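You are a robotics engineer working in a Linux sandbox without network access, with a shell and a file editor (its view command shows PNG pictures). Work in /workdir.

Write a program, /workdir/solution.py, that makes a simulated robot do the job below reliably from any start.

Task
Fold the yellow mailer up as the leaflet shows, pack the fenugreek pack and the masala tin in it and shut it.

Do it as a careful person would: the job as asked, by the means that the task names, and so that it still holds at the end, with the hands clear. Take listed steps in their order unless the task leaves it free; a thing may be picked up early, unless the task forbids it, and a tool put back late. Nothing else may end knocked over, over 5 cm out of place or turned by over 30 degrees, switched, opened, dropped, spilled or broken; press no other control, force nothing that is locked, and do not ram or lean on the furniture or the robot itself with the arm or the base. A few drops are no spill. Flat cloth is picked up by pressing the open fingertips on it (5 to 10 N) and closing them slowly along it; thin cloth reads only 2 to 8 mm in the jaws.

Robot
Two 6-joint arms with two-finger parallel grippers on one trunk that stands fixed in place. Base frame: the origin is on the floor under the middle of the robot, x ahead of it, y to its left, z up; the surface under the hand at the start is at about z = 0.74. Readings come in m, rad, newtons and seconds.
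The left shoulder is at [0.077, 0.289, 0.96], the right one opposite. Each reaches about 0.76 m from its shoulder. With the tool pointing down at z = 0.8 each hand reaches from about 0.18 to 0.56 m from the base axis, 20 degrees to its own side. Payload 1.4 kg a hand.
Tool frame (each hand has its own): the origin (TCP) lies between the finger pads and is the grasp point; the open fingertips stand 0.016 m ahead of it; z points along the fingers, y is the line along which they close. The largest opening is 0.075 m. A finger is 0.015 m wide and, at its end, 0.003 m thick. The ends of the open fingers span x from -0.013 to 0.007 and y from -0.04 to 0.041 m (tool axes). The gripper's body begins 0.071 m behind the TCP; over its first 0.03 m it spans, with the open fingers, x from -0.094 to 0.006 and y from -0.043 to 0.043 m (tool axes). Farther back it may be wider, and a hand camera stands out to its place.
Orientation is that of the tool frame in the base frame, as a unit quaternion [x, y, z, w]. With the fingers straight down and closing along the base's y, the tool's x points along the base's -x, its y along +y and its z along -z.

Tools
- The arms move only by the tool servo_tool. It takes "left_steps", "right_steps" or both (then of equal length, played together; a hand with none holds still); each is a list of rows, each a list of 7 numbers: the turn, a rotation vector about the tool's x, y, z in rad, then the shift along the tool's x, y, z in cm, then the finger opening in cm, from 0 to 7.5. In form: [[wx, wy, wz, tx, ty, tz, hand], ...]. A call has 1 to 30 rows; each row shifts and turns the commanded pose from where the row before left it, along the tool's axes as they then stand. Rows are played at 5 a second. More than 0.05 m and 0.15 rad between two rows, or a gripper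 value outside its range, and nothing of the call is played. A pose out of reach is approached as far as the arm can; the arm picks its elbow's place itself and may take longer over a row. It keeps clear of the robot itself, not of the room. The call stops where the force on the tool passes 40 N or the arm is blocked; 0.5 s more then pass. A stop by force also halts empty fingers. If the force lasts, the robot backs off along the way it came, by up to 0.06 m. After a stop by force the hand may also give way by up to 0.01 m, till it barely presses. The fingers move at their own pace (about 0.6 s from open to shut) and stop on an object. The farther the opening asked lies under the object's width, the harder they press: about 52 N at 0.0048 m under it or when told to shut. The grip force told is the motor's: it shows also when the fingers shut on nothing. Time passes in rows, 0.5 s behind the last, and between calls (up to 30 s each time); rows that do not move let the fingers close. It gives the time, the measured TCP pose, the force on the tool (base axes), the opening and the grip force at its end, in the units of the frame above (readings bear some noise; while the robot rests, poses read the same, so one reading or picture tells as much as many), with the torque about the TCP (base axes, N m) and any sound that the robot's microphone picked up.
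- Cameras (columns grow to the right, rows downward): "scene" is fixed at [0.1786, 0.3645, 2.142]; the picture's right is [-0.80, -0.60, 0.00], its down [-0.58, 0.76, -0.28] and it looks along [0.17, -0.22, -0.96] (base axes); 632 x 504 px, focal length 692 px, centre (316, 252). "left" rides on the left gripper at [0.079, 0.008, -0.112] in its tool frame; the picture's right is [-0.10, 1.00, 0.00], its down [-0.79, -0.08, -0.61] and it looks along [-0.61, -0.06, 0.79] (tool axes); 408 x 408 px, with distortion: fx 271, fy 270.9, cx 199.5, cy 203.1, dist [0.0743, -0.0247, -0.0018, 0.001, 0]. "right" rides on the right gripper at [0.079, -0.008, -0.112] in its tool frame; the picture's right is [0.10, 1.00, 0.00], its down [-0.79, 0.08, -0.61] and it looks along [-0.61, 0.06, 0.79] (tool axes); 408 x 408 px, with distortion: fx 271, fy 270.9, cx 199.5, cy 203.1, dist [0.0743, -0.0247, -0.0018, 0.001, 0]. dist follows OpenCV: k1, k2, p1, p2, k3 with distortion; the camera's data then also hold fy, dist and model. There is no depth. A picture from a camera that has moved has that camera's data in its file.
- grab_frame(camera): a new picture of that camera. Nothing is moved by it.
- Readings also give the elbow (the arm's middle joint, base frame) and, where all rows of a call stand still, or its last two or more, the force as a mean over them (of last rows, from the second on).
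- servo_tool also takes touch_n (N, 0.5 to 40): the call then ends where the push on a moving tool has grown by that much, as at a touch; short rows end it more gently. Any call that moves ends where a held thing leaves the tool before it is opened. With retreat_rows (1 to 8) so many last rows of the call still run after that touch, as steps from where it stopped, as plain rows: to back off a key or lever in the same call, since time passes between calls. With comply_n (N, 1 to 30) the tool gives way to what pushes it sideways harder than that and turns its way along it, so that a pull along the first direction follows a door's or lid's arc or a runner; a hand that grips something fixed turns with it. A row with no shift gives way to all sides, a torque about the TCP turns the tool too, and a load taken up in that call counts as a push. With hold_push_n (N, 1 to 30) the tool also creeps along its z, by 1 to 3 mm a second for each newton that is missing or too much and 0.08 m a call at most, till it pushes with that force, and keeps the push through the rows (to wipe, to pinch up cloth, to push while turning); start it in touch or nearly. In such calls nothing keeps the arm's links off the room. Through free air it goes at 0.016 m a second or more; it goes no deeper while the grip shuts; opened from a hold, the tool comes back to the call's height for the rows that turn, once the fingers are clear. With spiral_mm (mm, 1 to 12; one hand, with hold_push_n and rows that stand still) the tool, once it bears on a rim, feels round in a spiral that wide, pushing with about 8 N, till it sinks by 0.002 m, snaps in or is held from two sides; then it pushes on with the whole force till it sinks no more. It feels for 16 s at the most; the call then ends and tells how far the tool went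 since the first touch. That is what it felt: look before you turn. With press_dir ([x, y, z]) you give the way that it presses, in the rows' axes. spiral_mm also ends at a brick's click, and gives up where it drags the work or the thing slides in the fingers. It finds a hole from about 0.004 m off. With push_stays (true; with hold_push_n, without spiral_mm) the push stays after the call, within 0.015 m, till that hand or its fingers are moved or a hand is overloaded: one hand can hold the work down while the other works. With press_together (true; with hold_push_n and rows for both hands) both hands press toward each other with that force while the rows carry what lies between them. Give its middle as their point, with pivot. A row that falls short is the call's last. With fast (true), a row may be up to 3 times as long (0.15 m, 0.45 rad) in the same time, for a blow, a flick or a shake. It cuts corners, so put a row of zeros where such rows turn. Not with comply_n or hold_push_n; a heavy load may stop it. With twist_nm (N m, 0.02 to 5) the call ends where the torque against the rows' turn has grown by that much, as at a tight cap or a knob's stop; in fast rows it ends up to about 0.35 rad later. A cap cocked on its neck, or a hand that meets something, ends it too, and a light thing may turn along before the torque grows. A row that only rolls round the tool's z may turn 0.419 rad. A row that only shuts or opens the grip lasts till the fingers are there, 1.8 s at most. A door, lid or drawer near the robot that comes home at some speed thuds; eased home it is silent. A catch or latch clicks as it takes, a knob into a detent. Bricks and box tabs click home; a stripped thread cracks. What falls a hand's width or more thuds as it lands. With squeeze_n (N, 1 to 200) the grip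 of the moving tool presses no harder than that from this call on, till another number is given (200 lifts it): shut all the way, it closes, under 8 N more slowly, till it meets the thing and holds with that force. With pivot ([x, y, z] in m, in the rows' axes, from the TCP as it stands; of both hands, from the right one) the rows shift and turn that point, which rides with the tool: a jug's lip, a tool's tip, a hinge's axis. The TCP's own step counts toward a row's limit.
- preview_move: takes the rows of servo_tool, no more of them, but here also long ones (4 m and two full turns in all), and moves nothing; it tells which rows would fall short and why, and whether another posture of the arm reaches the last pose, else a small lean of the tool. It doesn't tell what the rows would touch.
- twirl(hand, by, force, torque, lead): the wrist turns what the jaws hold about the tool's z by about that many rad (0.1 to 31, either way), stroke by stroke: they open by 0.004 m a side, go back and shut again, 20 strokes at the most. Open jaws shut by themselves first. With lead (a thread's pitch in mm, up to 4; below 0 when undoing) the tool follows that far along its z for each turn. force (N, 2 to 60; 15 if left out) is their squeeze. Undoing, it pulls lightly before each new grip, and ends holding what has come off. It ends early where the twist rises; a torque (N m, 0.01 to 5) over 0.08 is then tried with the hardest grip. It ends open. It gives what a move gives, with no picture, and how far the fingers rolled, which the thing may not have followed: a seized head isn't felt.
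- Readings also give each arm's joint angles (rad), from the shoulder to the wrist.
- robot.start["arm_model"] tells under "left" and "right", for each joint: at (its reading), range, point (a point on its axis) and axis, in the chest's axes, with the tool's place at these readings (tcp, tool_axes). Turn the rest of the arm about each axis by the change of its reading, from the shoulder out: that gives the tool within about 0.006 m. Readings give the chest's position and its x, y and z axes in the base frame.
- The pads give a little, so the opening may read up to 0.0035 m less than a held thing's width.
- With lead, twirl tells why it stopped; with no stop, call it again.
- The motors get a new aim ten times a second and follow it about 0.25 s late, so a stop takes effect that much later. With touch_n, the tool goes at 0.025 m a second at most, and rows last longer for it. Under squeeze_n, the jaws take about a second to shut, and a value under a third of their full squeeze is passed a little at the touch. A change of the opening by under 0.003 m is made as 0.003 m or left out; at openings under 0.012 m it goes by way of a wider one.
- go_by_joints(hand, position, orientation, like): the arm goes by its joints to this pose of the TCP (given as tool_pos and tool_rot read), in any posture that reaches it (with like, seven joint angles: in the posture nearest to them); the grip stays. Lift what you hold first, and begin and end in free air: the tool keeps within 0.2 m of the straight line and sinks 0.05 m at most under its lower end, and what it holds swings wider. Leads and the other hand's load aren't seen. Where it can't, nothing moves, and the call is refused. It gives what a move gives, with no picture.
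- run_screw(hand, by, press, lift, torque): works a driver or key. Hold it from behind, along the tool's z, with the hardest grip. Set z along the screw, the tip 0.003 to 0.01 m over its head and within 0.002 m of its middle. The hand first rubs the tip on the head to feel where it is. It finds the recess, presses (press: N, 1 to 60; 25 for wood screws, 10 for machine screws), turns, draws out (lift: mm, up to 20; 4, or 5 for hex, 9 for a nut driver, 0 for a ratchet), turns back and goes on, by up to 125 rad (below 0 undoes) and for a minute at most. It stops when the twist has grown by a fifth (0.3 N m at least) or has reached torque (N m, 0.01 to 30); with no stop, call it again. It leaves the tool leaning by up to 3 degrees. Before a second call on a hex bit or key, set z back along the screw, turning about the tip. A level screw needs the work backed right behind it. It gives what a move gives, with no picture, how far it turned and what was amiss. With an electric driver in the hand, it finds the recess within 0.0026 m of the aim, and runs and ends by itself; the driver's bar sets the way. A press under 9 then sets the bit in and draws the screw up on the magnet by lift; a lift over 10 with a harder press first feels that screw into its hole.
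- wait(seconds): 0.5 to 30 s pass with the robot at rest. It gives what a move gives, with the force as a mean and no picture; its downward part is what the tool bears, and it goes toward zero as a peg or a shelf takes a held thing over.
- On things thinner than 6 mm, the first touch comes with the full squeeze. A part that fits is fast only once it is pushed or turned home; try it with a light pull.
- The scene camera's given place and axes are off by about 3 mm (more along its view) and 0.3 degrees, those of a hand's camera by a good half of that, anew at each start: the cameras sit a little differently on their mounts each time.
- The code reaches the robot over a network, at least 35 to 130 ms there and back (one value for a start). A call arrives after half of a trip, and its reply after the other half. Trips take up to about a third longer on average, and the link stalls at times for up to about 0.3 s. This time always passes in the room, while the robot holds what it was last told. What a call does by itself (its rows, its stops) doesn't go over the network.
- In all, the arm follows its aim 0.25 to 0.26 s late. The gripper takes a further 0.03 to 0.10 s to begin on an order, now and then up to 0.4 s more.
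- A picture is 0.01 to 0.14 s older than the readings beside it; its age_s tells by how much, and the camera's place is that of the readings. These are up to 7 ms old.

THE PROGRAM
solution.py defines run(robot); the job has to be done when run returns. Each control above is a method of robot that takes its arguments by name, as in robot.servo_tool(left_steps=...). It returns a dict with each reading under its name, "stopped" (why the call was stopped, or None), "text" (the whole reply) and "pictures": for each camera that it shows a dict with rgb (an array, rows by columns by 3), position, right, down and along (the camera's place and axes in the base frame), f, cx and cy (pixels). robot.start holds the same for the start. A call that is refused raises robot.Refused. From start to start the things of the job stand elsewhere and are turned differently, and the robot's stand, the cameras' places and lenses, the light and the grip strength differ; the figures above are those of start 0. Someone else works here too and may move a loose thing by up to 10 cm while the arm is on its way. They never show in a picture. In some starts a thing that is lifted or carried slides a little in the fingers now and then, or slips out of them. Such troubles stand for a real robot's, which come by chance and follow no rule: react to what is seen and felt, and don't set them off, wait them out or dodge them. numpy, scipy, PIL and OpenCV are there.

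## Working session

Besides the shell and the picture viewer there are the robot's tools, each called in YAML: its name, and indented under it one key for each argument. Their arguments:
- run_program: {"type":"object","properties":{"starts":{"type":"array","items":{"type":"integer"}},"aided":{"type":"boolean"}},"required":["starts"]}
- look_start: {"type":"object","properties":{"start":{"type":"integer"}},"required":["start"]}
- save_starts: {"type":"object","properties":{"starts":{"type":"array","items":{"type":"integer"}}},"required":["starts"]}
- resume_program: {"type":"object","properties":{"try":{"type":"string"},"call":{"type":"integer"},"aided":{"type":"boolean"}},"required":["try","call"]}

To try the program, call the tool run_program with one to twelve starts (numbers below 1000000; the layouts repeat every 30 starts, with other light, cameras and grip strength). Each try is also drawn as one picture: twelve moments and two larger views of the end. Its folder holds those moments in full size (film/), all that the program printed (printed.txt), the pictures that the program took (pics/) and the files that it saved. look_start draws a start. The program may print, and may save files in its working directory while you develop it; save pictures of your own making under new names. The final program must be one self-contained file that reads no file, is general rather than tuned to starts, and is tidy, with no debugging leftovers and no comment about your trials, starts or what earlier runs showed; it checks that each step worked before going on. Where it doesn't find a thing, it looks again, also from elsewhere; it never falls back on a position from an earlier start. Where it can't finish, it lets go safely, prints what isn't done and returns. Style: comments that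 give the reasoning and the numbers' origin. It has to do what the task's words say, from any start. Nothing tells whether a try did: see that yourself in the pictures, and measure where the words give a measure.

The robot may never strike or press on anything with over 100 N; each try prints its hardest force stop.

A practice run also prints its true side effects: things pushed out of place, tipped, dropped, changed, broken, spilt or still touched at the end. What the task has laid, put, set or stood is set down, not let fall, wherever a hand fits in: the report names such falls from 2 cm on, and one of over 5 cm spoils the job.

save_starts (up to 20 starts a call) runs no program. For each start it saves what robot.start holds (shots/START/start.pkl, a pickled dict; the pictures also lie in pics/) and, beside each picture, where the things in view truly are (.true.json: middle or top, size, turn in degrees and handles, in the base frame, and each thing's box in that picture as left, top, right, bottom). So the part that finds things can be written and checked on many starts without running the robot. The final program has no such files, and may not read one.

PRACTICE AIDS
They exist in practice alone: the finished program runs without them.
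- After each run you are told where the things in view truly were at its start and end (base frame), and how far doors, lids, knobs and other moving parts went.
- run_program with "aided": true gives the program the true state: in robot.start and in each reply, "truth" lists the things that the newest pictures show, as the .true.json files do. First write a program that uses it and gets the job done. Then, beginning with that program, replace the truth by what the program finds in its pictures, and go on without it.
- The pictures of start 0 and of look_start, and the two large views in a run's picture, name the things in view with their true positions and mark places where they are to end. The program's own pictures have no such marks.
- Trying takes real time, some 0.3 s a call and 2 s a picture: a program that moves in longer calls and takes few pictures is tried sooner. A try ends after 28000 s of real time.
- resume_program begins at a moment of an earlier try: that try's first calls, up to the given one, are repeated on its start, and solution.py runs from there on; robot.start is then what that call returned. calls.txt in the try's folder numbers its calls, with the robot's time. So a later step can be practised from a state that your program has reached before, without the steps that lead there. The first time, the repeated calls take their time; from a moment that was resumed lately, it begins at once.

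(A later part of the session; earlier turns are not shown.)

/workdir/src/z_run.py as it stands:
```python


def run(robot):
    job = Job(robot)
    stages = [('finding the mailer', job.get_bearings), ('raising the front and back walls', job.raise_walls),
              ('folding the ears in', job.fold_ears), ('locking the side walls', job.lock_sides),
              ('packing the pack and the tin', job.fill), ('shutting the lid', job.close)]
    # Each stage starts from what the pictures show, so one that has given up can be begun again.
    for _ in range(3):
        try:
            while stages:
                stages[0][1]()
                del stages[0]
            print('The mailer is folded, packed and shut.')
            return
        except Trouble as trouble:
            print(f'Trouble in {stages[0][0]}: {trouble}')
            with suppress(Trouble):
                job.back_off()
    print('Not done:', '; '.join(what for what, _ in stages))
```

```bash
cd /workdir; cat src/d_watch.py; cat dev/d_aid.py; cat dev/x_main.py dev/z_run.py
```

```text
# ---------------------------------------------------------------- keeping track of the box
FRONT, BACK = 'front wall', 'back wall'
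LONG = ('floor', BACK, 'lid')
ROLLED = [(90, 90, 90), (78, 80, 80), (66, 75, 70)] + [(outer, top, inner) for outer in (4, 18, 32, 42, 52, 62) for top, inner in (
    (22, 3), (38, 5), (38, 25), (38, 45), (38, 66), (52, 20), (52, 60))]


class Watch(Rig):
    """Finds the box's place and the angles of its creases.  known: the angles at the last survey; loose: the creases
    that have been worked on since."""

    def __init__(self, robot):
        super().__init__(robot)
        self.known, self.clutter, self.packed = dict(self.angles), 0, set()

    def expect(self, changes):
        self.angles.update(changes)
        self.loose |= set(changes)

    def angle(self, *names):
        return float(sum(self.angles[name] for name in names))

    def locked(self, side):
        return self.angle(side + ' wall top', side + ' inner wall') > 165 and self.angle(side + ' outer wall') > 84

    def view(self, camera):
        picture, hand = self.robot.grab_frame(camera=camera)['pictures'][camera], self.hands.get(camera)
        view = View(picture, self.hands.values(), hand)
        if not hand:
            view.card *= 1 - self.clutter
        elif hand.width > 60 and (seat := seat_of(view)) is not None:
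            hand.seats.append(seat)
            hand.seat = np.median(hand.seats, axis=0)
            view = View(picture, self.hands.values(), hand)
        return view

    def options(self, name, angles, loose):
        """The states to choose from for a crease."""
        now = angles[name]
        if name == 'floor':
            lifted = np.arange(0, 58, 4) if BACK in loose else np.arange(-6, 7, 3) + angles[BACK]
            return [{'floor': tilt, BACK: angle} for angle in lifted for tilt in {0, angle * (8 < angle < 58)}] * bool(min(lifted) < 50)
        if name in LONG:
            wide = np.arange(-10, 101, 4) if name in loose else np.arange(-15, 16, 3) + now
            return [{name: angle} for angle in wide] * bool(angles['floor'] == 0 and (name in loose or angles[BACK] > 8))
        if name.endswith('outer wall') and (name in loose or 8 < now < 80):
            names = [name.split()[0] + part for part in WALL_PARTS]
            raised = [(angle, *(angles[part] * (part not in loose) for part in names[1:])) for angle in range(0, 80, 7)]
            return [dict(zip(names, state)) for state in raised + ROLLED * (names[1] in loose)]
        if name in loose and not name.endswith(WALL_PARTS):
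            return [{name: angle} for angle in range(-7, 106, 7)]
        return [{name: now + by} for by in (-14, -7, 7, 14)] * bool(name == FRONT and now > 15)

    def spreads(self, angles, bent):
        """A crease that has never been bent lies flat to within a degree, and a locked wall holds its ears square."""
        fixed = [side + part for side in SIDES for part in (*WALL_PARTS, ' front ear', ' back ear')
                 if angles[side + ' wall top'] > 84 and angles[side + ' outer wall'] > 84]
        return [0.01 if name in fixed or (name == 'floor' and angles[name] == 0)
                else bent if abs(angles[name]) > 3 or (name == 'lid' and angles[BACK] > 50) else 1 for name in NAMES]

    def locate(self, views, place, angles, loose, far):
        """Silhouettes give the rough place and state, edges set the hands' cameras right, and then all is done again."""
        fit = Fit(views, place, angles)
        fit.slide(far, range(-far // 16 * 4, far // 4 + 1, 4))
        for closely in (False, True):
            for name in NAMES:
                if options := self.options(name, fit.angles(), loose):
                    fit.scan(options, closely and name not in LONG)
            if not closely:
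                fit.slide(25, range(-4, 5, 2))
            reaches = (8, 6, 4, 3, 2, 2) if closely else (40, 30) * (not all(hand.sighted for hand in self.hands.values())) + (20, 14, 10, 6, 4, 3)
            fit.trust([6, 6, 2] + self.spreads(fit.angles(), 5 if closely else 3)).refine(reaches)
        return fit

    def survey(self, least=0.5):
        """Look with all three cameras.  A good fit meets 75 to 95 % of its edge points and a wrong one under 40 %; then
        the search is widened, and carried on from the best so far."""
        views, fits = [self.view(camera) for camera in ('scene', *SIDES)], []
        bent = self.loose | {name for name in NAMES if abs(self.known[name]) > 3} | {FRONT, BACK}
        for angles, loose, far in ((self.angles, self.loose, 128), (self.known, self.loose, 32), (self.angles, self.loose, 16), (self.known, bent, 128),
                                   (None, bent, 32), (self.angles, bent, 256), (None, NAMES, 32)):
            best = max(fits, key=Fit.quality, default=None)
            if best and best.quality() > 0.68:
                break
            with suppress(Trouble):
                start = (best.x[:3], best.angles()) if best and not angles else (place_of(self.box), angles or self.angles)
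                fits.append(self.locate(views, *start, loose, far))
        best = max(fits, key=Fit.quality, default=None)
        if best and best.quality() > least:
            self.adopt(best)
            return best

    def adopt(self, fit):
        self.box, self.angles, self.loose = lying(*fit.x[:3]), fit.angles(), set()
        self.angles['floor'] = self.angles[BACK] * (self.angles['floor'] > 4)
        for side in filter(self.locked, SIDES):
            self.angles.update({side + part: 90 for part in (*WALL_PARTS, ' front ear', ' back ear')})
        self.known = dict(self.angles)
        for k, view in enumerate(fit.views):
            if view.rider and fit.quality(k) > 0.45:
                view.rider.learn(*fit.found_error(k))
            view.pose = fit.camera(k)
            self.take_stock(view)

    def look(self, hand):
        """A close look from where a hand is about to work.  Holding the box shifts it by some millimetres."""
        view, fits = self.view(hand.side), []
        for reaches in ((24, 16, 10, 6, 4, 3, 2, 2), (60, 45, 30, 20, 14, 10, 6, 4, 3, 2)):
            with suppress(Trouble):
                fit = Fit([view], place_of(self.box), self.angles).trust([3, 3, 1.2] + self.spreads(self.angles, 4)).refine(reaches)
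                if fit.quality() > 0.45:
                    self.box = lying(*fit.x[:3])
                    hand.learn(*fit.found_error(0))
                    return fit
        fit = Fit([self.view('scene')], place_of(self.box), self.angles)
        fit.slide(128, range(-32, 33, 4))
        if (abs(fit.x[:3] - place_of(self.box)) > (15, 15, 6)).any():
            raise Trouble('the box has moved')

    def spot(self, name, camera, foot):
        """Pose of an item's underside as a camera shows it, or None."""
        score, place = find_item(self.view(camera), name, foot)
        return lying(*place) @ shift((foot - HALF) * Z) if score > SURE else None

    def take_stock(self, view):
        """An item is in the box once 4 square centimetres of its colour have shown between the walls."""
        spots = moved(self.box, flat(lattice((-86, -52), (86, 52), 4)) + 25 * Z)
        eye, panels = view.pose[:3, 3], self.box @ folded(self.angles)
        spots = spots[first_hit(panels, eye, unit(spots - eye))[1] > np.linalg.norm(spots - eye, axis=1)]
        for name in ITEMS if len(spots) and all(map(self.locked, SIDES)) else ():
            if (sample(hue(view, name) * view.seen, view.pixels(spots)[None]) > 0.3).sum() * 4 ** 2 > 400:
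                self.packed.add(name)
# ---- development stand-in for the sight layer: box pose and angles from the truth
import sys,os,glob,pickle; sys.path.insert(0,'/workdir')
sys.path.insert(0,'/workdir/dev')
import card as _card, vis0 as _vis
np.set_printoptions(precision=1,suppress=True,linewidth=170)
_out=open('out.txt','w'); LOG=[]
def note(*a): print(*[x for x in a if x is not None],file=_out,flush=True)
def _short(n): return ''.join(w[0] for w in n.split()).upper()
def _old(n): return {'flap':'TF','floor':'B'}.get(n,_short(n.replace('wing','lid wing')))
class Spy:
    def __init__(s,robot): s.r=robot; s.start=robot.start; s.Refused=robot.Refused; s.n=0; s.ang={}; s.things={}; s.box=None; s.tilt=None; s.take(robot.start); s.last=robot.start
    def take(s,r):
        for t in r.get('truth',[]):
            k=t['name'].replace('yellow mailer ','').replace('lid wing','wing').replace('tuck ',''); s.things[k]=t
            if 'now' in t: s.ang[k]=t['now']
            if k=='yellow mailer': s.tilt=t.get('tilt'); s.z=t['centre'][2]*1000; fl=s.ang['floor']=(s.tilt or 0)*((s.tilt or 0)>6); s.box=lying(t['centre'][0]*1000,t['centre'][1]*1000,t['yaw'])@shift((0,-61.5*(1-cos(fl)),0))
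    def __getattr__(s,k):
        def call(**kw):
            r=getattr(s.r,k)(**kw); s.n+=1; s.take(r)
            if k=='grab_frame': LOG.append((s.n,kw['camera'],{a:b for a,b in s.last.items() if a!='pictures'},r,dict(s.ang),s.box))
            else:
                s.last=r; extra=[l for l in r['text'].split('\n') if not l.startswith(('t:','left_','right_','left joints','right joints','chest','stops so'))]
                if extra or r['stopped']: note(s.n,'!!',extra)
            return r
        return call
def dryview(st):
    pic=dict(st['pictures']['scene']); v=View(pic,[Hand(h,st) for h in SIDES]); box=lying(*find_blank(v)[1])
    m=cv2.dilate((v.seen<.5).astype(np.uint8),disc(6))>0; ring=v.pixels(moved(box,np.array([(-200,180,0),(200,180,0),(-160,290,0),(160,290,0),(-210,110,0),(210,110,0.)])))
    pic['rgb']=pic['rgb'].copy(); pic['rgb'][m&(v.yellow<.4)]=np.median(sample(pic['rgb'],ring[None])[0],0)
    v=View(pic,[]); v.yellow=View(st['pictures']['scene'],[]).yellow; return v
class Sight(Watch):
    loud=True; said={}; off=None
    def keep(s):
        os.makedirs('st',exist_ok=True); d={k:v for k,v in s.__dict__.items() if k not in('robot','hands','ground')}
        if getattr(s,'dry',0): return
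        if s.ground is not None and not os.path.exists('ground.pkl'+str(id(s.ground))): open('ground.pkl'+str(id(s.ground)),'w'); pickle.dump(s.ground.__dict__,open('st/ground.pkl','wb'))
        pickle.dump((d,{h:v.__dict__ for h,v in s.hands.items()},(s.robot.ang,s.robot.things)),open('st/%d.pkl'%s.robot.n,'wb'))
    def load(s,run,call,start='*'):
        d,hs,(a,t)=pickle.load(open(glob.glob('/workdir/runs/%03d_start%s'%(run,start))[0]+'/st/%d.pkl'%call,'rb')); s.__dict__.update(d)
        s.ground=Ground.__new__(Ground); s.ground.__dict__.update(pickle.load(open(glob.glob('/workdir/runs/%03d_start%s'%(run,start))[0]+'/st/ground.pkl','rb')))
        for h in hs: s.hands[h].__dict__.update(hs[h])
        s.clicks=0; s.robot.ang=dict(a); s.robot.things=t; s.robot.n=call; s.robot.box=s.box; s.robot.take(s.robot.start); s.said={}
    def tell(s,P): z=-P[:3,2]; return '[%.0f %.0f %.0f h%.0f l%.0f,%.0f]'%(*moved(P,TIP),np.degrees(np.arctan2(P[1,0],P[0,0])),np.degrees(np.arcsin(z[0])),np.degrees(np.arcsin(z[1])))
    def news(s):
        r=s.robot; o=[]
        if r.box is None: return ''
        d=place_of(inverse(s.box)@shift(np.zeros(3) if s.off is None else s.off)@r.box)
        if abs(d).max()>3.5: o.append('B(%.0f %.0f %.0f)'%tuple(d))
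        if getattr(r,'tilt',None): o.append('tilt%s'%r.tilt)
        ch={k:v for k,v in r.ang.items() if abs(v-s.said.get(k,0))>1.5}; s.said={**s.said,**ch}
        return ' '.join(o+['%s=%.0f'%(_old(k),v) for k,v in ch.items()])
    fine=0; snap=()
    def move(s,hand,stops,*a,**k):
        if s.fine and len(stops)>4 and not getattr(s,'dry',0):
            for i in range(0,len(stops),s.fine):
                s.move(hand,stops[i:i+s.fine],*a,**{**k,'hold':0})
                for c in s.snap: s.robot.grab_frame(camera=hand.side if c=='w' else c)
            return
        try: super().move(hand,stops,*a,**k)
        finally:
            s.keep(); n=s.news()
            if (s.loud and not getattr(s,'dry',0)) or ('=' in n and not getattr(s,'quiet',0)): note(s.robot.n,hand.side[0],'%.0f %.0f %.0f'%tuple(moved(s.at(hand),TIP)),'F %.0f %.0f %.0f'%tuple(hand.force@s.box[:3,:3]),'w%.0f'%hand.width,n)
    def travel(s,hand,*a,**k): n=s.robot.n; super().travel(hand,*a,**k); s.keep()
    def route(s,hand,end,opening):
        try:
            t=__import__('time').process_time(); w=super().route(hand,end,opening); t=__import__('time').process_time()-t
            if t>2 or len(w)>4: note(' route legs',len(w),'%.1f s'%t)
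            return w
        except Trouble:
            th=moved(s.box,cloud(s.angles)); th=th[th[:,2]>TABLE+4]
            for q,w in((hand.goal,hand.opening),(end,opening)):
                P,pt=hand.placed(q); loc=moved(inverse(P),th)
                note(' route',s.tell(inverse(s.box)@P),'room %.0f body %.0f finger %.0f links %.0f trunk %.0f joint %.0f arms %.0f'%(s.room(hand,q[None],cKDTree(th),np.array([w]))[0],body_gap(loc).min(),finger_gap(loc,w).min(),cKDTree(th).query(bones(pt)[6:])[0].min()-40,trunk_gap(P)+15,np.minimum(q-LOW,HIGH-q).min()*300,arms_gap(hand.side,q,s.hands[other(hand.side)].q)))
            raise
    def wait(s,t):
        super().wait(t); s.keep(); n=s.news()
        if '=' in n: note(s.robot.n,'wait',n)
    def view(s,camera):
        if getattr(s,'dry',0): return dryview(s.robot.start) if camera=='scene' else None
        v=super().view(camera); LOG[-1]+=({h:dict(x.__dict__) for h,x in s.hands.items()},s.box,dict(s.angles)); return v
    def wrong(s):
        r=s.robot
        if not r.ang: return ' '.join('%s~%.0f'%(_old(k),v) for k,v in s.angles.items() if abs(v-s.known0.get(k,0))>4)
        return ' '.join('!%s~%.0f/%.0f'%(_old(k),v,r.ang.get(k,0)) for k,v in s.angles.items() if abs(v-r.ang.get(k,0))>7 and not(k.endswith(WALL_PARTS[1:]) and s.locked(k.split()[0])))
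    def survey(s,least=.5):
        if getattr(s,'dry',0):
            s.angles={k:np.float64(v) for k,v in s.angles.items()}; s.loose=set(); s.robot.box=s.box; s.robot.ang.update(s.angles); f=True; note(s.robot.n,'==')
        else:
            s.known0=s.known; f=super().survey(least)
            if f and s.off is None and s.robot.box is not None: s.off=s.box[:3,3]-s.robot.box[:3,3]
            note(s.robot.n,'== t=%.0f'%s.robot.last['t'],place_of(s.box),'q%.0f'%(f.quality()*100) if f else 'NOFIT',s.news(),s.wrong(),*[n[0] for n in sorted(s.packed)])
        s.keep(); return f
    def truly(s,name):
        t=s.robot.things[name]; return shift(np.array(t['centre'])*1000-9*Z)@turn(Z,t['yaw'])
    def spot(s,name,camera,foot):
        if getattr(s,'dry',0): return s.truly(name)
        M=super().spot(name,camera,foot)
        if name in s.robot.things: note(' item seen',camera,M if M is None else place_of(inverse(s.truly(name))@M))
        return M
    def take_stock(s,v):
        if v is not None: super().take_stock(v)
    def look(s,hand):
        if getattr(s,'dry',0): return
        a,b=inverse(s.box)@hand.pose(),s.box; f=super().look(hand); s.keep(); d=moved(s.at(hand),TIP)-moved(a,TIP)
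        if f is None or f.quality()<.6 or abs(d).max()>6: note(s.robot.n,'look',hand.side[0],d,'q%.0f of %d'%(f.quality()*100,len(f.met)) if f else 'NOFIT')
    def play(s,hand,rows,*a,**k):
        super().play(hand,rows,*a,**k)
        if getattr(s,'hist',None) is not None: s.hist.append(((hand.goal-hand.q)@levers(hand.side,hand.q,TIP)@s.box[:3,:3]*1000).round().astype(int).tolist())
    def settle(s,hand,*a,**k):
        s.hist=[((hand.goal-hand.q)@levers(hand.side,hand.q,TIP)@s.box[:3,:3]*1000).round().astype(int).tolist()]; super().settle(hand,*a,**k)
        if len(s.hist)>2: note(s.robot.n,'settle',str(s.hist).replace(' ',''))
        s.hist=None
def which(g):
    from util import load
    p=[t for t in g.robot.start['truth'] if t['name']=='yellow mailer'][0]['centre'] if g.robot.start['truth'] else None
    return int(sys.argv[1]) if p is None else min(range(30),key=lambda s:min([np.linalg.norm(np.subtract(t['centre'],p)) for t in __import__('json').load(open(glob.glob('/workdir/shots/%d/pics/*scene.true.json'%s)[0]))['things'] if t['name']=='yellow mailer']+[9]))
DRY={'back wall not lifted':{BACK:26},'front wall not lifted':{},'front wall not up':{},'lid not lifted':{},'lid in the way':{},
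 'back wall not up':{BACK:88,'lid':2,'left back ear':-13,'right back ear':-13},'left front ear not in':{'left front ear':78,FRONT:70},'right front ear not in':{'right front ear':78},
 'left back ear not in':{'left back ear':82,BACK:76},'right back ear not in':{'right back ear':84,BACK:75},
 'right wall not lifted':{'right outer wall':50,FRONT:83},'left wall not lifted':{'left outer wall':50},
 'right wall not locked':{'right outer wall':90,'right wall top':90,'right inner wall':90,'right front ear':90,'right back ear':90},
 'left wall not locked':{BACK:89,FRONT:89,'left outer wall':90,'left wall top':90,'left inner wall':90,'left front ear':90,'left back ear':90},
 PACK+' not packed':{},TIN+' not packed':{},'lid not shut':{},'flap not bent':{'flap':48,'lid':1},'left wing not folded':{'left wing':88},'right wing not folded':{'right wing':88},'flap not folded':{'flap':104,'lid':27}}
def attempt(g,what,act,i):
    g.loud=g.verbose or 'locked' in what or 'shut' in what
    act(i)
    if getattr(g,'dry',0): g.packed|={what[:-11]}; g.angles.update(DRY[what]); g.robot.ang.update(g.angles)
def wrap(name,f):
    old=getattr(Job,name)
    def new(g,*a):
        note('--',name,*[round(x) for x in a if not isinstance(x,list)]); old(g,*a)
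        if getattr(g,'dry',0): g.angles.update(f(*a)); g.angles['floor']=g.angle(BACK)*(g.angle('floor')>0)*(name=='tip' or g.angle(BACK)<35); g.robot.ang.update(g.angles)
    setattr(Job,name,new)
wrap('tip',lambda to:{'floor':to}); wrap('raise_front',lambda to,k=0:{'floor':26,FRONT:.66*to-11}); wrap('lift_lid',lambda to,h:{'floor':0,BACK:.66*to-14})
Job.attempt=attempt; Job.verbose=False
def main(g):
    g.loud=False
    if g.robot.start['t']>100: return resumed(g)
    g.get_bearings()
    if getattr(g,'dry',0): g.box=lying(*find_blank(View(g.robot.start['pictures']['scene'],[Hand(h,g.robot.start) for h in SIDES]))[1])
    stages=[g.raise_walls,g.fold_ears,g.lock_sides,g.fill,g.close][:1 if os.environ.get('W') else 9]
    for _ in range(2):
        try:
            while stages: stages[0](); del stages[0]
            return note('DONE')
        except Trouble as e:
            note('STAGE TROUBLE',e)
            with suppress(Trouble): g.back_off()
def run(robot):
    g=Job(Spy(robot))
    try: main(g)
    except Trouble as e: note('TROUBLE',e); g.keep()
    except Exception: note('CRASH',__import__('traceback').format_exc())
    finally: pickle.dump((robot.start,LOG),open('log.pkl','wb'))
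```

```bash
cd /workdir; cat src/b_ways.py
```

```text
# ---------------------------------------------------------------- ways of using a hand on the box
class Trouble(Exception):
    """A step went wrong in a way that looking again and retrying may mend."""


class Slip(Trouble):
    """The robot has felt something leave the jaws."""


class Ways:
    """Alternatives for one hand.  Each is a few key poses in the floor's frame, one for each stage; a stage is
    (angles of the creases, jaw opening, panels that the fingers may touch)."""

    def __init__(self, options, stages, press=0):
        self.stages, self.press, self.barred = stages, press, None
        poses = np.array([o[0] for o in options]).reshape(max(len(options), 1), -1, 4, 4)
        room = np.min(moved(poses, CORNERS)[..., 2], axis=(1, 2), initial=99) - 6
        clouds = [cloud(stage[0]) for stage in stages]
        for i, (points, (_, opening, touching)) in enumerate(zip(clouds, stages) if options else ()):
            live = np.flatnonzero(room > 1)
            raised = points[:, 2] > 2
            free = ~np.isin(DOT_PANEL[raised], [INDEX[name] for name in touching])
            for part in np.array_split(live, len(live) // 100 + 1):
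                local = moved(inverse(poses[part, i % poses.shape[1]]), points[raised]).astype(np.float32)
                gap = np.minimum(body_gap(local).min(-1, initial=99) - 3,
                                 finger_gap(local[:, free], opening).min(-1, initial=99))
                room[part] = np.minimum(room[part], gap - HALF)
        keep = np.flatnonzero(room[:len(options)] > 1)
        if not len(keep):
            raise Trouble('the card leaves no room for the hand')
        self.poses, self.room = poses[keep], room[keep]
        self.merit = np.minimum(self.room, 12) / 12 - np.array([options[i][1] for i in keep])
        self.details = [options[i][2] for i in keep]
        self.trees = [cKDTree(points) for points in (clouds if poses.shape[1] > 1 else [np.vstack(clouds)])]

    def ranked(self, hand, box, ground, spare, most=100, some=slice(None)):
        """(score, index, joints) of the ways that this arm can follow with its links clear of the card, best first."""
        side, poses = hand.side, box @ self.poses[some]
        q, margin = hand.roughly(poses)
        margin = np.minimum(margin, 0.08 + (trunk_gap(poses) - 5 - self.press * 0.7) / 120).min(-1)
        score = self.merit[some] + np.minimum(margin, 0.35) / 0.35
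        good = (margin > spare) & (abs(np.diff(q, axis=1)).max((1, 2), initial=0) < 1.7)
        if self.barred and good.any():
            good &= ~self.barred(side, box)[some]
        if self.press:
            score -= np.maximum(softness(side, q[:, 0]) * 16 - 8, 0) / 10
            good &= moved(poses[:, 0], TIP + np.outer((-1, 1), Y) * self.stages[0][1] / 2)[..., 0].min(-1) > ground.edge + 12
        if not good.any():
            return []
        good = np.flatnonzero(good)[np.argsort(-score[good])[:most]]
        aimed = forward(side, q[good] - levers(side, q[good], TIP)[..., 2] * self.press / STIFFNESS)[0]
        good = good[(ground.above(moved(poses[good], HULL)).min((1, 2)) > 3) & (trunk_gap(aimed).min(-1) > 12)]
        links = moved(inverse(box), bones(forward(side, q[good])[1])[..., 8:, :])
        gap = np.min([tree.query(links[:, i], distance_upper_bound=LINK + 20)[0].min(-1)
                      for i, tree in enumerate(self.trees)], 0) - LINK
        score[good] -= 0.9 * (np.maximum(20 - gap, 0) / 20) ** 2
        return [(score[i], i, q[i]) for i in sorted(good[gap > 0], key=lambda i: -score[i])]

    def hope(self, hand, box, ground):
        """A quick guess at the best score, from a sample of the ways."""
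        some = np.argsort(-self.merit)[::len(self.merit) // 100 + 1]
        return max((way[0] for way in self.ranked(hand, box, ground, 0.13, 25, some)), default=-9)


def pointing(along, across, tip):
    """Tool pose with the fingers along one direction, closing along another, the fingertip at a point."""
    return frame(np.array([np.cross(across, along), across, along]).T, tip) @ shift(-TIP)


def upright(heading, aside, ahead, tip=(0, 0, 0)):
    """Fingers down with the camera toward heading, then the wrist leaned toward +v (ahead) and +u (aside)."""
    lean = spin(Y, np.radians(aside)) @ spin(X, np.radians(-ahead))
    return pointing(lean @ -Z, lean @ (sin(heading), -cos(heading), 0), tip)


LEANS = [(a, b) for a in (-45, -30, -15, 0, 15, 30, 45) for b in (-40, -25, -10, 5, 20) if np.hypot(a, b) < 53]


def blend(a, b, part):
    return {name: a.get(name, 0) * (1 - part) + b.get(name, 0) * part for name in {*a, *b}}


def between(path, part):
    """The creases' angles some part of the way along a list of states."""
    i = min(int(part * (len(path) - 1)), len(path) - 2)
    return blend(path[i], path[i + 1], part * (len(path) - 1) - i)


def keyed(keys, step):
    """The numbers of a table at one of its rows, or between two."""
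    return [np.interp(step, range(len(keys)), column) for column in np.transpose(keys)]


class Bite:
    """Jaws from above across an ear of the back wall, to tilt it about the wall's crease.  The inner finger goes
    into the cut between ear and side wall."""
    MIDDLE, SPAN = 31.4, 55.8

    def __init__(self, along, camera, lean):
        self.along, self.camera, self.lean = along, X * camera, lean

    def pose(self, tilt, height=1):
        up, out = Z * cos(tilt) - Y * sin(tilt), Y * cos(tilt) + Z * sin(tilt)
        along = -up * cos(self.lean) - self.camera * sin(self.lean)
        across = np.cross(along, self.camera * cos(self.lean) - up * sin(self.lean))
        return pointing(along, across, (self.along, 61.5, height) + out * self.MIDDLE)


def bite_ways(angles, tilt):
    touching = ('back wall', 'lid', 'left back ear', 'right back ear', 'left wing', 'right wing')
    bites = [Bite(along, camera, lean) for along in (-118, 118) for camera in (1, -1) for lean in (12, 18, 25, 33)]
    options = [([bite.pose(angle) for angle in (0, tilt / 2, tilt)], abs(bite.lean - 16) / 80, bite) for bite in bites]
    return Ways(options, [(angles, 75, touching)] + [({**angles, 'floor': 0, 'back wall': angle}, Bite.SPAN, touching) for angle in (tilt / 2, tilt)], 20)


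def grasps(name, depth):
    """Tool poses on the flat blank that pinch a panel about depth deep, across any stretch of its free edge."""
    for angle in range(0, 360, 15):
        along = np.array([cos(angle), sin(angle), 0])
        for point, normal in zip(*rim(OUTLINE[name], 16)):
            tip = point + along * depth
            before = point - np.outer((3, 12, 25), along)
            if normal @ along < -0.7 and outside(name, tip) < -12 and abs(tip[0]) < 68 and \
                    all((outside(other, before) > 1).all() for other in NAMES):
                for across in (Z, -Z):
                    yield pointing(along, across, tip), 0.5 * (1 + normal @ along)


def pinch_ways(name, path, entry=None, leave=3, depth=22):
    """Pinch a panel and carry it through a list of states.  With entry, the open jaws come in as they would for that
    state, and shutting them bends the panel there from the first state."""
    i = INDEX[name]
    start = entry or path[0]
    parts = np.linspace(0, 1, 5)
    states = [between([start] + path[1:], part) for part in parts]
    frames = np.array([folded(state)[i] for state in states])
    first = folded(path[0])[i]
    options = []
    for grasp, cost in grasps(name, depth):
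        near = frames[0] @ grasp
        near[:3, 3] += moved(first @ grasp, TIP - 10 * Z) - moved(near, TIP - 10 * Z)
        poses = [near @ shift(-(depth + 18) * Z), near, *(frames @ grasp)]
        options.append((poses, cost, grasp))
    return Ways(options, [(path[0], 44, ())] * 2 + [(state, 3, [name]) for state in states[:-1]] + [(states[-1], leave, [name])])


def pins(spots, opening=0):
    return lambda path: hold_ways(path, spots, opening)


def hold_ways(path, spots, opening=0):
    """One hand presses the blank on the table, at one of these (u, v, cost).  About one fingertip the blank can pivot;
    open jaws, which may lean only about the line of their tips, hold it twice as well."""
    if opening:
        poses = [(upright(heading, 0, 0) @ turn(Y, lean, TIP), abs(lean) / 150) for heading in range(0, 360, 15) for lean in range(-48, 49, 8)]
    else:
        poses = [(upright(heading, *lean), np.hypot(*lean) / 150) for heading in range(0, 360, 30) for lean in LEANS]
    options = [([shift((u, v, HALF)) @ pose], cost + more, None) for u, v, cost in spots for pose, more in poses
               if abs(v) + abs(pose[1, 1]) * opening / 2 < 52 or not opening]
    touching = ['floor'] + [side + part for side in SIDES for part in WALL_PARTS]
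    return Ways(options, [(between(path, part), opening, touching) for part in np.linspace(1, 0, 11)], 16)


def grip_ways(path, upright_at=87):
    """One hand holds the box by its front wall, which it keeps upright."""
    first, *rest = [{**state, 'front wall': upright_at} for state in path]
    return pinch_ways('front wall', [path[0], *rest], first, leave=30)


FINGER_EDGES = np.array([(x, y, z) for z in np.arange(16, -40, -2.)
                         for x in (np.interp(z, FINGER[:, 0], FINGER[:, 1]), FINGER_BACK)
                         for y in (0, np.interp(z, FINGER[:, 0], FINGER[:, 2]))])
SHUT_EDGES = np.vstack([FINGER_EDGES, FINGER_EDGES * (1, -1, 1)])


def behind(name, panel, spot, hand, edges=SHUT_EDGES, face=1):
    """The hand, turned as given, with its fingertip at a spot of a panel and then drawn back till it only just
    touches the panel's underside (face -1: its upper side)."""
    pose = shift(moved(panel, flat(spot))) @ hand
    local = moved(inverse(panel) @ pose, edges)
    depth = np.where(outside(name, local) < 0, face * local[..., 2], 0).max(-1) + HALF
    return shift(-face * depth[..., None] * panel[:3, 2]) @ pose


def moving(path):
    """The crease that a path turns the most."""
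    return max(path[-1], key=lambda name: abs(path[-1][name] - path[0].get(name, 0)))


def facing(path):
    """1 where a path folds the card further, -1 where it opens it or tips it on its back."""
    name = moving(path)
    return -1 if name == 'floor' or path[-1][name] < path[0].get(name, 0) else 1


class Push:
    """Shut fingers push the card through a list of states, with a key for every 40 degrees.  spot: a panel and the
    (u, v) where they bear at first, and later.  The hand sways by (aside, ahead) degrees over the whole way."""

    def __init__(self, path, spot, hand, sway):
        self.path, self.spot, self.hand, self.sway = path, spot, hand, sway
        self.keys = abs(path[-1][moving(path)] - path[0][moving(path)]) / 40

    def at(self, step):
        """Pose, opening, the panel's axes and state at a key, or between two."""
        part = min(step / self.keys, 1)
        name, first, later, state = self.spot[0], np.array(self.spot[1]), np.array(self.spot[-1]), between(self.path, part)
        hand, panel = turn(Y, self.sway[0] * part) @ turn(X, -self.sway[1] * part) @ self.hand, folded(state)[INDEX[name]]
        return behind(name, panel, first + (later - first) * min(4 * part, 1), hand, face=facing(self.path)), 0, panel[:3, :3], state


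def push_ways(path, spots, touching=(), sways=((0, 0),), leans=LEANS):
    states = [between(path, part) for part in np.linspace(0, 1, 7)]
    hands = np.array([upright(heading, *lean) for heading in range(0, 360, 30) for lean in leans])
    options, face, (hinge, out, _) = [], facing(path), crease(moving(path))
    for spot in spots:
        name, (root, outward, _) = spot[0], crease(spot[0])
        panels = np.array([folded(state)[INDEX[name]] for state in states])
        normals = face * panels[:, :3, 2]
        for sway in sways:
            push = Push(path, spot, hands, sway)
            poses = np.stack([push.at(step)[0] for step in np.linspace(0, push.keys, 7)], 1)
            # Fingers that have to move along their own length towards the wrist would only slide off the edge.
            slip = -(poses[..., :3, 2] * normals).sum(-1).min(1)
            # Where the shaft bears on the panel's edge instead of the tip on its face, the push has other levers.
            aloof = -(face * moved(inverse(panels) @ poses, TIP)[:, :3, 2]).min(1)
            local = moved(inverse(panels) @ poses, SHUT_EDGES)
            bearing = (outside(name, local) < 0) & (face * local[..., 2] > -HALF - 2)
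            # Close to the crease it would take more force than the soft arm gives; but a wing or flap that is only to
            # pass the push on to the lid stays straight that way.
            lever = np.where(bearing, abs((local - hinge) @ out), 999)[:, 3:].min((1, 2)) / abs((flat(spot[-1]) - hinge) @ out)
            bend = np.where(bearing, (local - root) @ outward, 0).max((1, 2)) + 2 * abs(path[0][name])
            bend *= PANELS[name][0] == 'lid' and name != moving(path)
            cost = (1 + poses[..., 2, 2].mean(1)) / 2 + np.maximum(slip - 0.3, 0) + np.maximum(aloof - 8, 0) / 12 \
                + 2 * np.maximum(0.75 - lever, 0) + np.maximum(bend - 25, 0) / 40 + np.hypot(*sway) / 300
            # The fingers come in along their length, so far behind the card.
            for gap, more in ((16, 0), (9, 0.3)):
                clear = shift(-gap * normals[0]) @ poses[:, :1]
                way = np.concatenate([clear @ shift(-45 * Z), clear, poses], 1)
                good = (slip < 0.9) & (moved(way, TIP)[..., 2].min(1) > 2)
                options += [(way[i], cost[i] + more, Push(path, spot, hands[i], sway)) for i in np.flatnonzero(good)]
    names = {spot[0] for spot in spots}
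    return Ways(options, [(path[0], 0, ()), (path[0], 0, names)] + [(state, 0, (*names, *touching)) for state in states])


class Roll:
    """The inner fingertip takes a side wall from the table up, over the top and down inside the box.  Pushed at its
    far end, the card gives at one crease after the other, from the floor outward, each time where the lever is
    longest.  On the way the jaws open, so that the outer finger backs the wall, and at the end they squeeze it."""
    # Outer wall, wall top and inner wall (degrees); the fingertip's distance from the inner wall's crease; the hand's
    # lean; the outer finger's distance from the upright wall; the shift toward the front that keeps the hand off the
    # lid's wing.
    RAISE = [(8, 0, 0, 52, 48, 0, 0), (35, 3, 3, 48, 48, 0, 0), (65, 3, 3, 47, 48, 0, 0), (92, 5, 5, 46, 42, 0, 0)]
    OVER = [(40, 0, 0, 36, 44, 0, 20), (65, 3, 3, 36, 44, 0, 20), (91, 6, 5, 35, 40, 10, 20), (91, 22, 12, 33, 36, 22, 20),
            (91, 55, 14, 27, 28, 20, 20), (90, 75, 15, 22, 21, 14, 20), (90, 90, 16, 19, 16, 9, 20),
            (90, 90, 40, 28, 2, 3, 14), (90, 90, 66, 44, -8, 0, 4), (90, 70, 110, 44, -4, 0, 0), (90, 90, 90, 44, -14, 0, 0)]
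    # A wall that has been rolled and has sprung back is stood up by the outer finger before the inner one comes down on
    # it.  For the first seven keys: the outer fingertip's distance from the floor's crease, the lean and the opening.
    AGAIN = [(50, 46, 72), (50, 41, 67), (50, 32, 60), (52, 24, 46), (52, 16, 36), (48, 9, 33), (44, 2, 30)]

    def __init__(self, keys, side, angles, along, heading, ahead):
        self.side, self.angles, self.heading, self.ahead = side, angles, heading, ahead
        self.names = [side + part for part in WALL_PARTS]
        now = [angles.get(name, 0) for name in self.names]
        self.flat, self.again = now[0] < 12, keys is self.OVER and now[1] + now[2] > 50
        self.keys = np.array(keys, float)
        self.keys[:, -1] = along - self.keys[:, -1]
        if self.flat:
            self.keys[0, -1] = -28
        else:
            # Creases that were bent before keep what they have, and the fingertip starts a little behind the card.
            self.keys[:, :3] = np.maximum(self.keys[:, :3], np.minimum(now, 90))
            self.keys[0, 0] = now[0] - (8 if self.again else 5)

    def at(self, step):
        """Pose, opening, the inner wall's axes and state at a key, or between two."""
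        *angles, reach, lean, spare, along = keyed(self.keys, step)
        state, sign = {**self.angles, **dict(zip(self.names, angles))}, SIGN[self.side]
        panels = dict(zip(NAMES, folded(state)))
        if self.again and step < len(self.AGAIN):
            reach, lean, opening = keyed(self.AGAIN, step)
            name, spot, finger = self.names[0], (sign * (103.2 + reach), along), sign
        else:
            name, spot, finger = self.names[2], (sign * (173 + reach), along), -sign
            tip = moved(panels[name], (*spot, -HALF))
            across = 104.7 + spare - sign * tip[0]
            opening = np.clip(across / cos(lean) if lean > 0 else across * cos(lean) - (64.6 - tip[2]) * sin(lean), 0, 72)
        hand = upright(self.heading, sign * lean, self.ahead)
        mirror = np.array([1, np.sign(hand[0, 1]) * finger, 1])
        gap = Y * mirror * opening / 2
        edges = FINGER_EDGES * mirror + gap if opening else SHUT_EDGES
        return behind(name, panels[name], spot, hand @ shift(-gap), edges), opening, panels[self.names[2]][:3, :3], state


def roll_ways(keys, side, angles):
    options, touching = [], [side + part for part in (*WALL_PARTS, ' front ear', ' back ear')]
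    for along in (-24, -16, -8, 0, 12, 24):
        for heading in (-90,) if keys is Roll.OVER else range(0, 360, 30):
            for ahead in (-38, -31, -24, -15, -5, 5):
                roll = Roll(keys, side, angles, along, heading, ahead)
                stops = [roll.at(i) for i in range(len(keys))]
                outset = shift((22 * SIGN[side], 0, 0) * np.array(roll.flat)) @ stops[0][0] @ shift(-35 * Z)
                options.append(([outset] + [stop[0] for stop in stops], abs(along) / 80 + abs(ahead) / 150, roll))
    return Ways(options, [(angles, stops[0][1], touching)] + [(state, opening, touching) for _, opening, _, state in stops])


class Astride:
    """Open jaws astride the ridge between lid and flap.  Keys: the angles of lid and flap; the rear fingertip's
    distance from the ridge and its gap to the lid; the same for the front fingertip and the flap."""

    def __init__(self, keys, angles, along, heading, aside):
        self.keys, self.angles, self.along, self.hand = np.array(keys, float), angles, along, upright(heading, aside, 0)

    def at(self, step):
        """Pose, opening, the flap's axes and state at a key, or between two."""
        lid, flap, back, off_lid, down, off_flap = keyed(self.keys, step)
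        state = {**self.angles, 'lid': lid, 'flap': flap}
        panels = folded(state)[[INDEX['lid'], INDEX['flap']]]
        rear, front = carried(panels, [0, 1], np.array([(self.along, 243 - back, -HALF - off_lid), (self.along, 243 + down, -HALF - off_flap)]))
        across = rear - front
        pose = shift((rear + front) / 2) @ frame(spin(X, np.arctan2(across[2], across[1]))) @ self.hand
        return pose, np.linalg.norm(across), panels[1, :3, :3], state


def astride_ways(keys, angles):
    options = []
    for along in (-30, 0, 30):
        for heading in (0, 180):
            for aside in (-30, -20, -10, 0, 10, 20, 30):
                way = Astride(keys, angles, along, heading, aside)
                stops = [way.at(i) for i in range(len(keys))]
                options.append(([stops[0][0] @ shift(-25 * Z)] + [stop[0] for stop in stops], abs(along) / 80 + abs(aside) / 50, way))
    return Ways(options, [(angles, stops[0][1], ())] + [(state, opening, ('lid', 'flap', 'front wall')) for _, opening, _, state in stops])


def side_grip(size, lean, roll, flip):
    """Tool pose in an item's frame, whose origin is the middle of its underside: jaws across its width, with the
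    lower fingertip 3 mm above the underside."""
    return upright(180 * flip, lean, roll, (0, 0, 3 + abs(sin(roll)) * size[1] / 2))


GRIPS = [(lean, flip) for lean in (-36, -24, -12, 0, 12, 24, 36) for flip in (0, 1)]


def place_ways(angles, size, rest):
    """Lower an item into the box on to this height, its length along the box's.  Set down on its front edge first, it
    lets the wrist keep farther from the lid."""
    options = []
    for lean, flip in GRIPS:
        for v, tilt in ((-8, 0), (0, 0), (0, 6), (6, 6), (6, 12), (12, 12)):
            for yaw in (-8, 0, 8, 172, 180, 188):
                pose = shift((0, v, rest + sin(tilt) * size[1] / 2)) @ turn(X, tilt) @ turn(Z, yaw) @ side_grip(size, lean, 0, flip)
                poses = [shift((82 - rest) * part * Z) @ pose for part in (1, 0.5, 0)]
                options.append((poses, abs(lean) / 90 + abs(sin(yaw)) + tilt / 40, GRIPS.index((lean, flip))))
    return Ways(options, [(angles, size[1] + 8, ())] * 3)


CORE = np.array([(-44, 0, -130), (-44, 0, -80), (-22, 0, -30), (0, 0, 0), (30, 0, -120), (85, 0, -120.)])
GIRTH = np.r_[[52] * 15, [41] * 3, 48, 57, 47, 22, 22, 22]
APART = GIRTH[:, None] + GIRTH
APART[-len(CORE):, -len(CORE):] = -99
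SKIN = np.vstack([BULK, finger_points(0), finger_points(60)])


def arms_gap(side, q, other_q):
    """Room between two arms, for all their postures.  The girths include the margin that the robot keeps."""
    pose, points = forward(side, q)
    other_pose, other_points = forward(other(side), other_q)
    mine = np.concatenate([bones(points), moved(pose, CORE)], -2)
    links = np.linalg.norm(mine[..., None, :] - np.vstack([bones(other_points), moved(other_pose, CORE)]), axis=-1) - APART
    local = moved(inverse(pose), moved(other_pose, SKIN))
    return np.minimum(links.min((-1, -2)), np.minimum(body_gap(local), finger_gap(local, 0)).min(-1) - 10)


def other(side):
    return LEFT if side == RIGHT else RIGHT


def choose(hands, box, ground, work, hold=None, spare=0.08):
    """Best (score, side, way of working, way of holding) with the box there, or None."""
    best = None
    for side in SIDES:
        workers = work.ranked(hands[side], box, ground, spare)
        holders = hold.ranked(hands[other(side)], box, ground, spare) if hold and workers else []
        for score, i, q in workers[:8]:
            j = None
            if hold:
                if not holders:
                    break
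                held = np.array([h[2][-1] for h in holders[:100]])
                gaps = np.min([arms_gap(other(side), held, at) for at in q], 0)
                total = np.array([h[0] for h in holders[:100]]) + np.minimum(gaps, 40) / 40 - 99 * (gaps < 13)
                score, j = score + total.max() - 3, holders[total.argmax()][1]
            if score > -50 and (best is None or score > best[0]):
                best = (score, side, i, j)
    return best
```

```bash
cd /workdir; for s in 54 55 56 57 58 59 60 61 62 73 74 78; do echo "## $s"; sed -n '1,/front wall not lifted/p' runs/103_start$s/out.txt | grep -E "engaged|levered|settle|TROUBLE|look|plan|==" | cut -c1-150 | head -14; done
```

```text
## 54
10 == t=20 [398.4 144.8 -95.4] q88  
plan 1.98 left room 38 [-118 91 12 h7 l18,-20]
plan 1.84 left room 17 [118 88 17 h174 l-12,-30]
14 look l [-16.1   6.4   0.9] q63 of 104
17 settle [[2,0,-2],[1,2,4],[1,1,2]]
 engaged -0.5 55.5
 levered 62 47.3
23 look l [-11.3 -19.7  -1.5] q54 of 116
29 settle [[-2,1,2],[-1,1,5],[-1,0,5],[0,2,5],[2,4,4],[0,0,0]]
 engaged 1.5 48.8
TROUBLE the left arm does not reach there
40 == t=70 [412.1 133.3 -93.2] q89  
plan 1.93 left room 38 [-118 91 12 h173 l-18,-20]
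plan 1.69 right room 16 [118 88 17 h10 l18,-29]
## 55
10 == t=19 [357.1  96.  -93.3] q90  
plan 1.98 left room 38 [-118 91 12 h173 l-18,-20]
plan 1.81 right room 17 [118 88 17 h6 l12,-30]
12 look r [3.1 3.7 2.8] q51 of 82
 engaged -0.5 54.8
 levered 62 49.6
19 look r [ 3.6 -7.7 -0.9] q49 of 63
23 settle [[0,3,3],[1,0,3],[0,-1,3],[0,-1,2]]
 engaged 1.5 55.1
 levered 62 55.1
35 == t=70 [365.8  99.4 -90.9] q77  
## 56
8 == t=10 [338.8 196.1 -93.7] q94  
plan 1.96 left room 38 [-118 91 12 h7 l18,-20]
plan 1.85 right room 29 [118 90 15 h5 l12,-25]
15 settle [[1,1,-3],[-1,1,3],[1,-2,-1],[1,-3,-2],[1,1,-2]]
 engaged -0.5 54.9
 levered 52 46.5
TROUBLE the right arm does not reach there
24 == t=35 [330.8 188.6 -93.5] q96  
plan 1.95 left room 40 [118 91 12 h176 l-12,-21]
plan 1.56 left room 25 [-118 90 15 h168 l-25,-23]
30 settle [[0,-2,-1],[2,-1,-1],[0,1,1]]
 engaged -0.5 54.9
 levered 52 54.9
43 == t=75 [331.2 187.5 -92.9] q78  
## 57
9 == t=13 [375.  173.9 -73.5] q95  
plan 1.86 left room 40 [-118 91 12 h176 l-12,-21]
plan 1.72 left room 17 [118 88 17 h174 l-12,-30]
12 look l [-8.8  6.8  7.6] q69 of 114
 engaged -0.5 50.0
25 settle [[2,0,0],[2,1,3],[2,1,3],[-3,-3,-7],[2,2,3],[-1,-2,-1]]
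 engaged 1.5 49.2
33 settle [[2,1,-1],[-1,-1,-3],[-1,-1,0]]
 engaged -2 49.6
 engaged 0.5 55.0
 levered 62 54.8
53 == t=97 [284.5 333.7 -27.5] q79 B=0 BW=25 RBE=-1 
## 58
9 == t=18 [441.2 183.3 -71.4] q94  
plan 1.95 left room 38 [-118 91 12 h173 l-18,-20]
plan 1.64 left room 16 [118 88 17 h170 l-18,-29]
12 look l [-10.7   0.3  -7.2] q61 of 106
20 settle [[-2,1,-2],[-2,-2,-3],[-3,0,1],[3,3,8],[2,4,8],[-3,-3,-5],[1,3,3],[0,-2,-2]]
 engaged -0.5 50.0
TROUBLE the left arm does not reach there
31 == t=54 [441.8 184.  -71. ] q91  
plan 1.59 left room 38 [118 91 12 h173 l-18,-20]
plan 1.48 left room 17 [-118 88 17 h6 l12,-30]
36 settle [[-4,3,0],[0,3,1],[0,0,1]]
 engaged -0.5 54.6
 levered 62 47.3
42 look l [ 3.  -8.   0.6] q70 of 105
## 59
9 == t=13 [306.2 161.  -88. ] q91  
plan 1.95 right room 40 [118 91 12 h4 l12,-21]
plan 1.95 right room 40 [118 91 12 h4 l12,-21]
 engaged -0.5 55.0
 levered 42 54.7
25 == t=46 [305.4 161.9 -86.9] q83  
## 60
9 == t=11 [403.5 162.8 -63.5] q96  
plan 1.97 left room 38 [-118 91 12 h173 l-18,-20]
plan 1.80 left room 17 [118 88 17 h174 l-12,-30]
12 look l [-7.7  5.1  3.1] q72 of 107
17 settle [[-1,3,-1],[-3,-2,-2],[-2,-1,-1],[1,2,2],[2,0,2]]
 engaged -0.5 54.1
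 levered 62 46.9
TROUBLE the left arm does not reach there
28 == t=52 [396.1 166.6 -65.2] q96  
plan 1.81 left room 40 [118 91 12 h176 l-12,-21]
plan 1.41 left room 17 [118 88 17 h174 l-12,-30]
33 settle [[-5,5,-1],[1,-3,-1],[0,-2,0]]
 engaged -0.5 55.1
 levered 62 55.1
## 61
9 == t=16 [361.9 188.2 -79.5] q93  
plan 1.98 left room 38 [-118 91 12 h173 l-18,-20]
plan 1.95 left room 17 [118 88 17 h174 l-12,-30]
 engaged -0.5 55.2
 levered 62 46.6
19 look l [-4.2 -3.6 -1.7] q51 of 112
22 settle [[1,2,2],[1,2,2],[1,1,2]]
 engaged 1.5 54.8
 levered 62 54.8
35 == t=74 [349.5 333.2 -45.9] q89 tilt22 B=22 BW=24 ROW=0 RWT=-0 L=-2 
## 62
9 == t=16 [ 306.6  245.1 -114.9] q88  
plan 1.95 left room 40 [-118 91 12 h4 l12,-21]
plan 1.35 left room 17 [-118 88 17 h6 l12,-30]
14 settle [[-1,3,1],[-1,3,1],[0,1,1]]
 engaged -0.5 49.7
 engaged 1.5 49.0
26 look l [ 2.9 -8.6  1. ] q71 of 111
 engaged -2 50.8
35 settle [[-4,1,0],[-2,1,3],[0,0,1]]
 engaged 0.5 55.1
 levered 62 54.9
47 == t=95 [256.2 446.6 175.5] q76 tilt8 BW=22 LOW=-0 LBE=-1 !B~18/8
## 73
8 == t=13 [295.2 254.6 -91.2] q94  
plan 1.95 left room 40 [118 91 12 h176 l-12,-21]
plan 1.95 left room 40 [118 91 12 h176 l-12,-21]
11 look l [-20.2  10.1   2.9] q67 of 104
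14 settle [[0,1,1],[2,2,2],[0,1,1]]
 engaged -0.5 52.0
19 look l [-6.9 -1.7  0.4] q71 of 108
 engaged 1.5 54.8
 levered 42 49.8
31 settle [[0,7,5],[-2,0,3],[-1,0,4],[0,0,0]]
 engaged -2 51.5
40 settle [[0,7,6],[2,4,5],[2,3,5],[-1,-1,0]]
 engaged 0.5 62.8
TROUBLE the left arm was stopped: stopped in row 4 (left hand): the force on the tool passed its limit at 40 N (the readings are from after the stop);
## 74
8 == t=14 [409.8 347.5 -95.2] q92  
plan 1.98 left room 38 [118 91 12 h7 l18,-20]
plan 1.83 left room 17 [-118 88 17 h6 l12,-30]
11 look l [ 0.5 11.8  7.3] q62 of 97
 engaged -0.5 51.5
18 look l [ 1.8  8.5 -0.8] q63 of 104
23 settle [[-5,6,4],[-2,0,3],[2,-3,-1],[2,-3,-1],[0,1,0]]
 engaged 1.5 48.3
28 look l [ 1.7 -8.1 -1.5] q67 of 101
31 settle [[0,2,1],[1,-2,-2],[2,-1,0]]
 engaged -2 54.7
 levered 62 55.0
44 == t=87 [408.3 347.7 -97.1] q75  
## 78
9 == t=13 [439.1 186.8 -81. ] q97  
plan 1.94 left room 40 [-118 91 12 h4 l12,-21]
plan 1.82 left room 16 [-118 88 17 h10 l18,-29]
11 look l [-2.   3.6  9.7] q62 of 110
14 settle [[2,1,0],[0,2,2],[-1,-1,1]]
 engaged -0.5 55.4
 levered 62 55.4
27 == t=53 [446.3 187.4 -82.1] q78  
```

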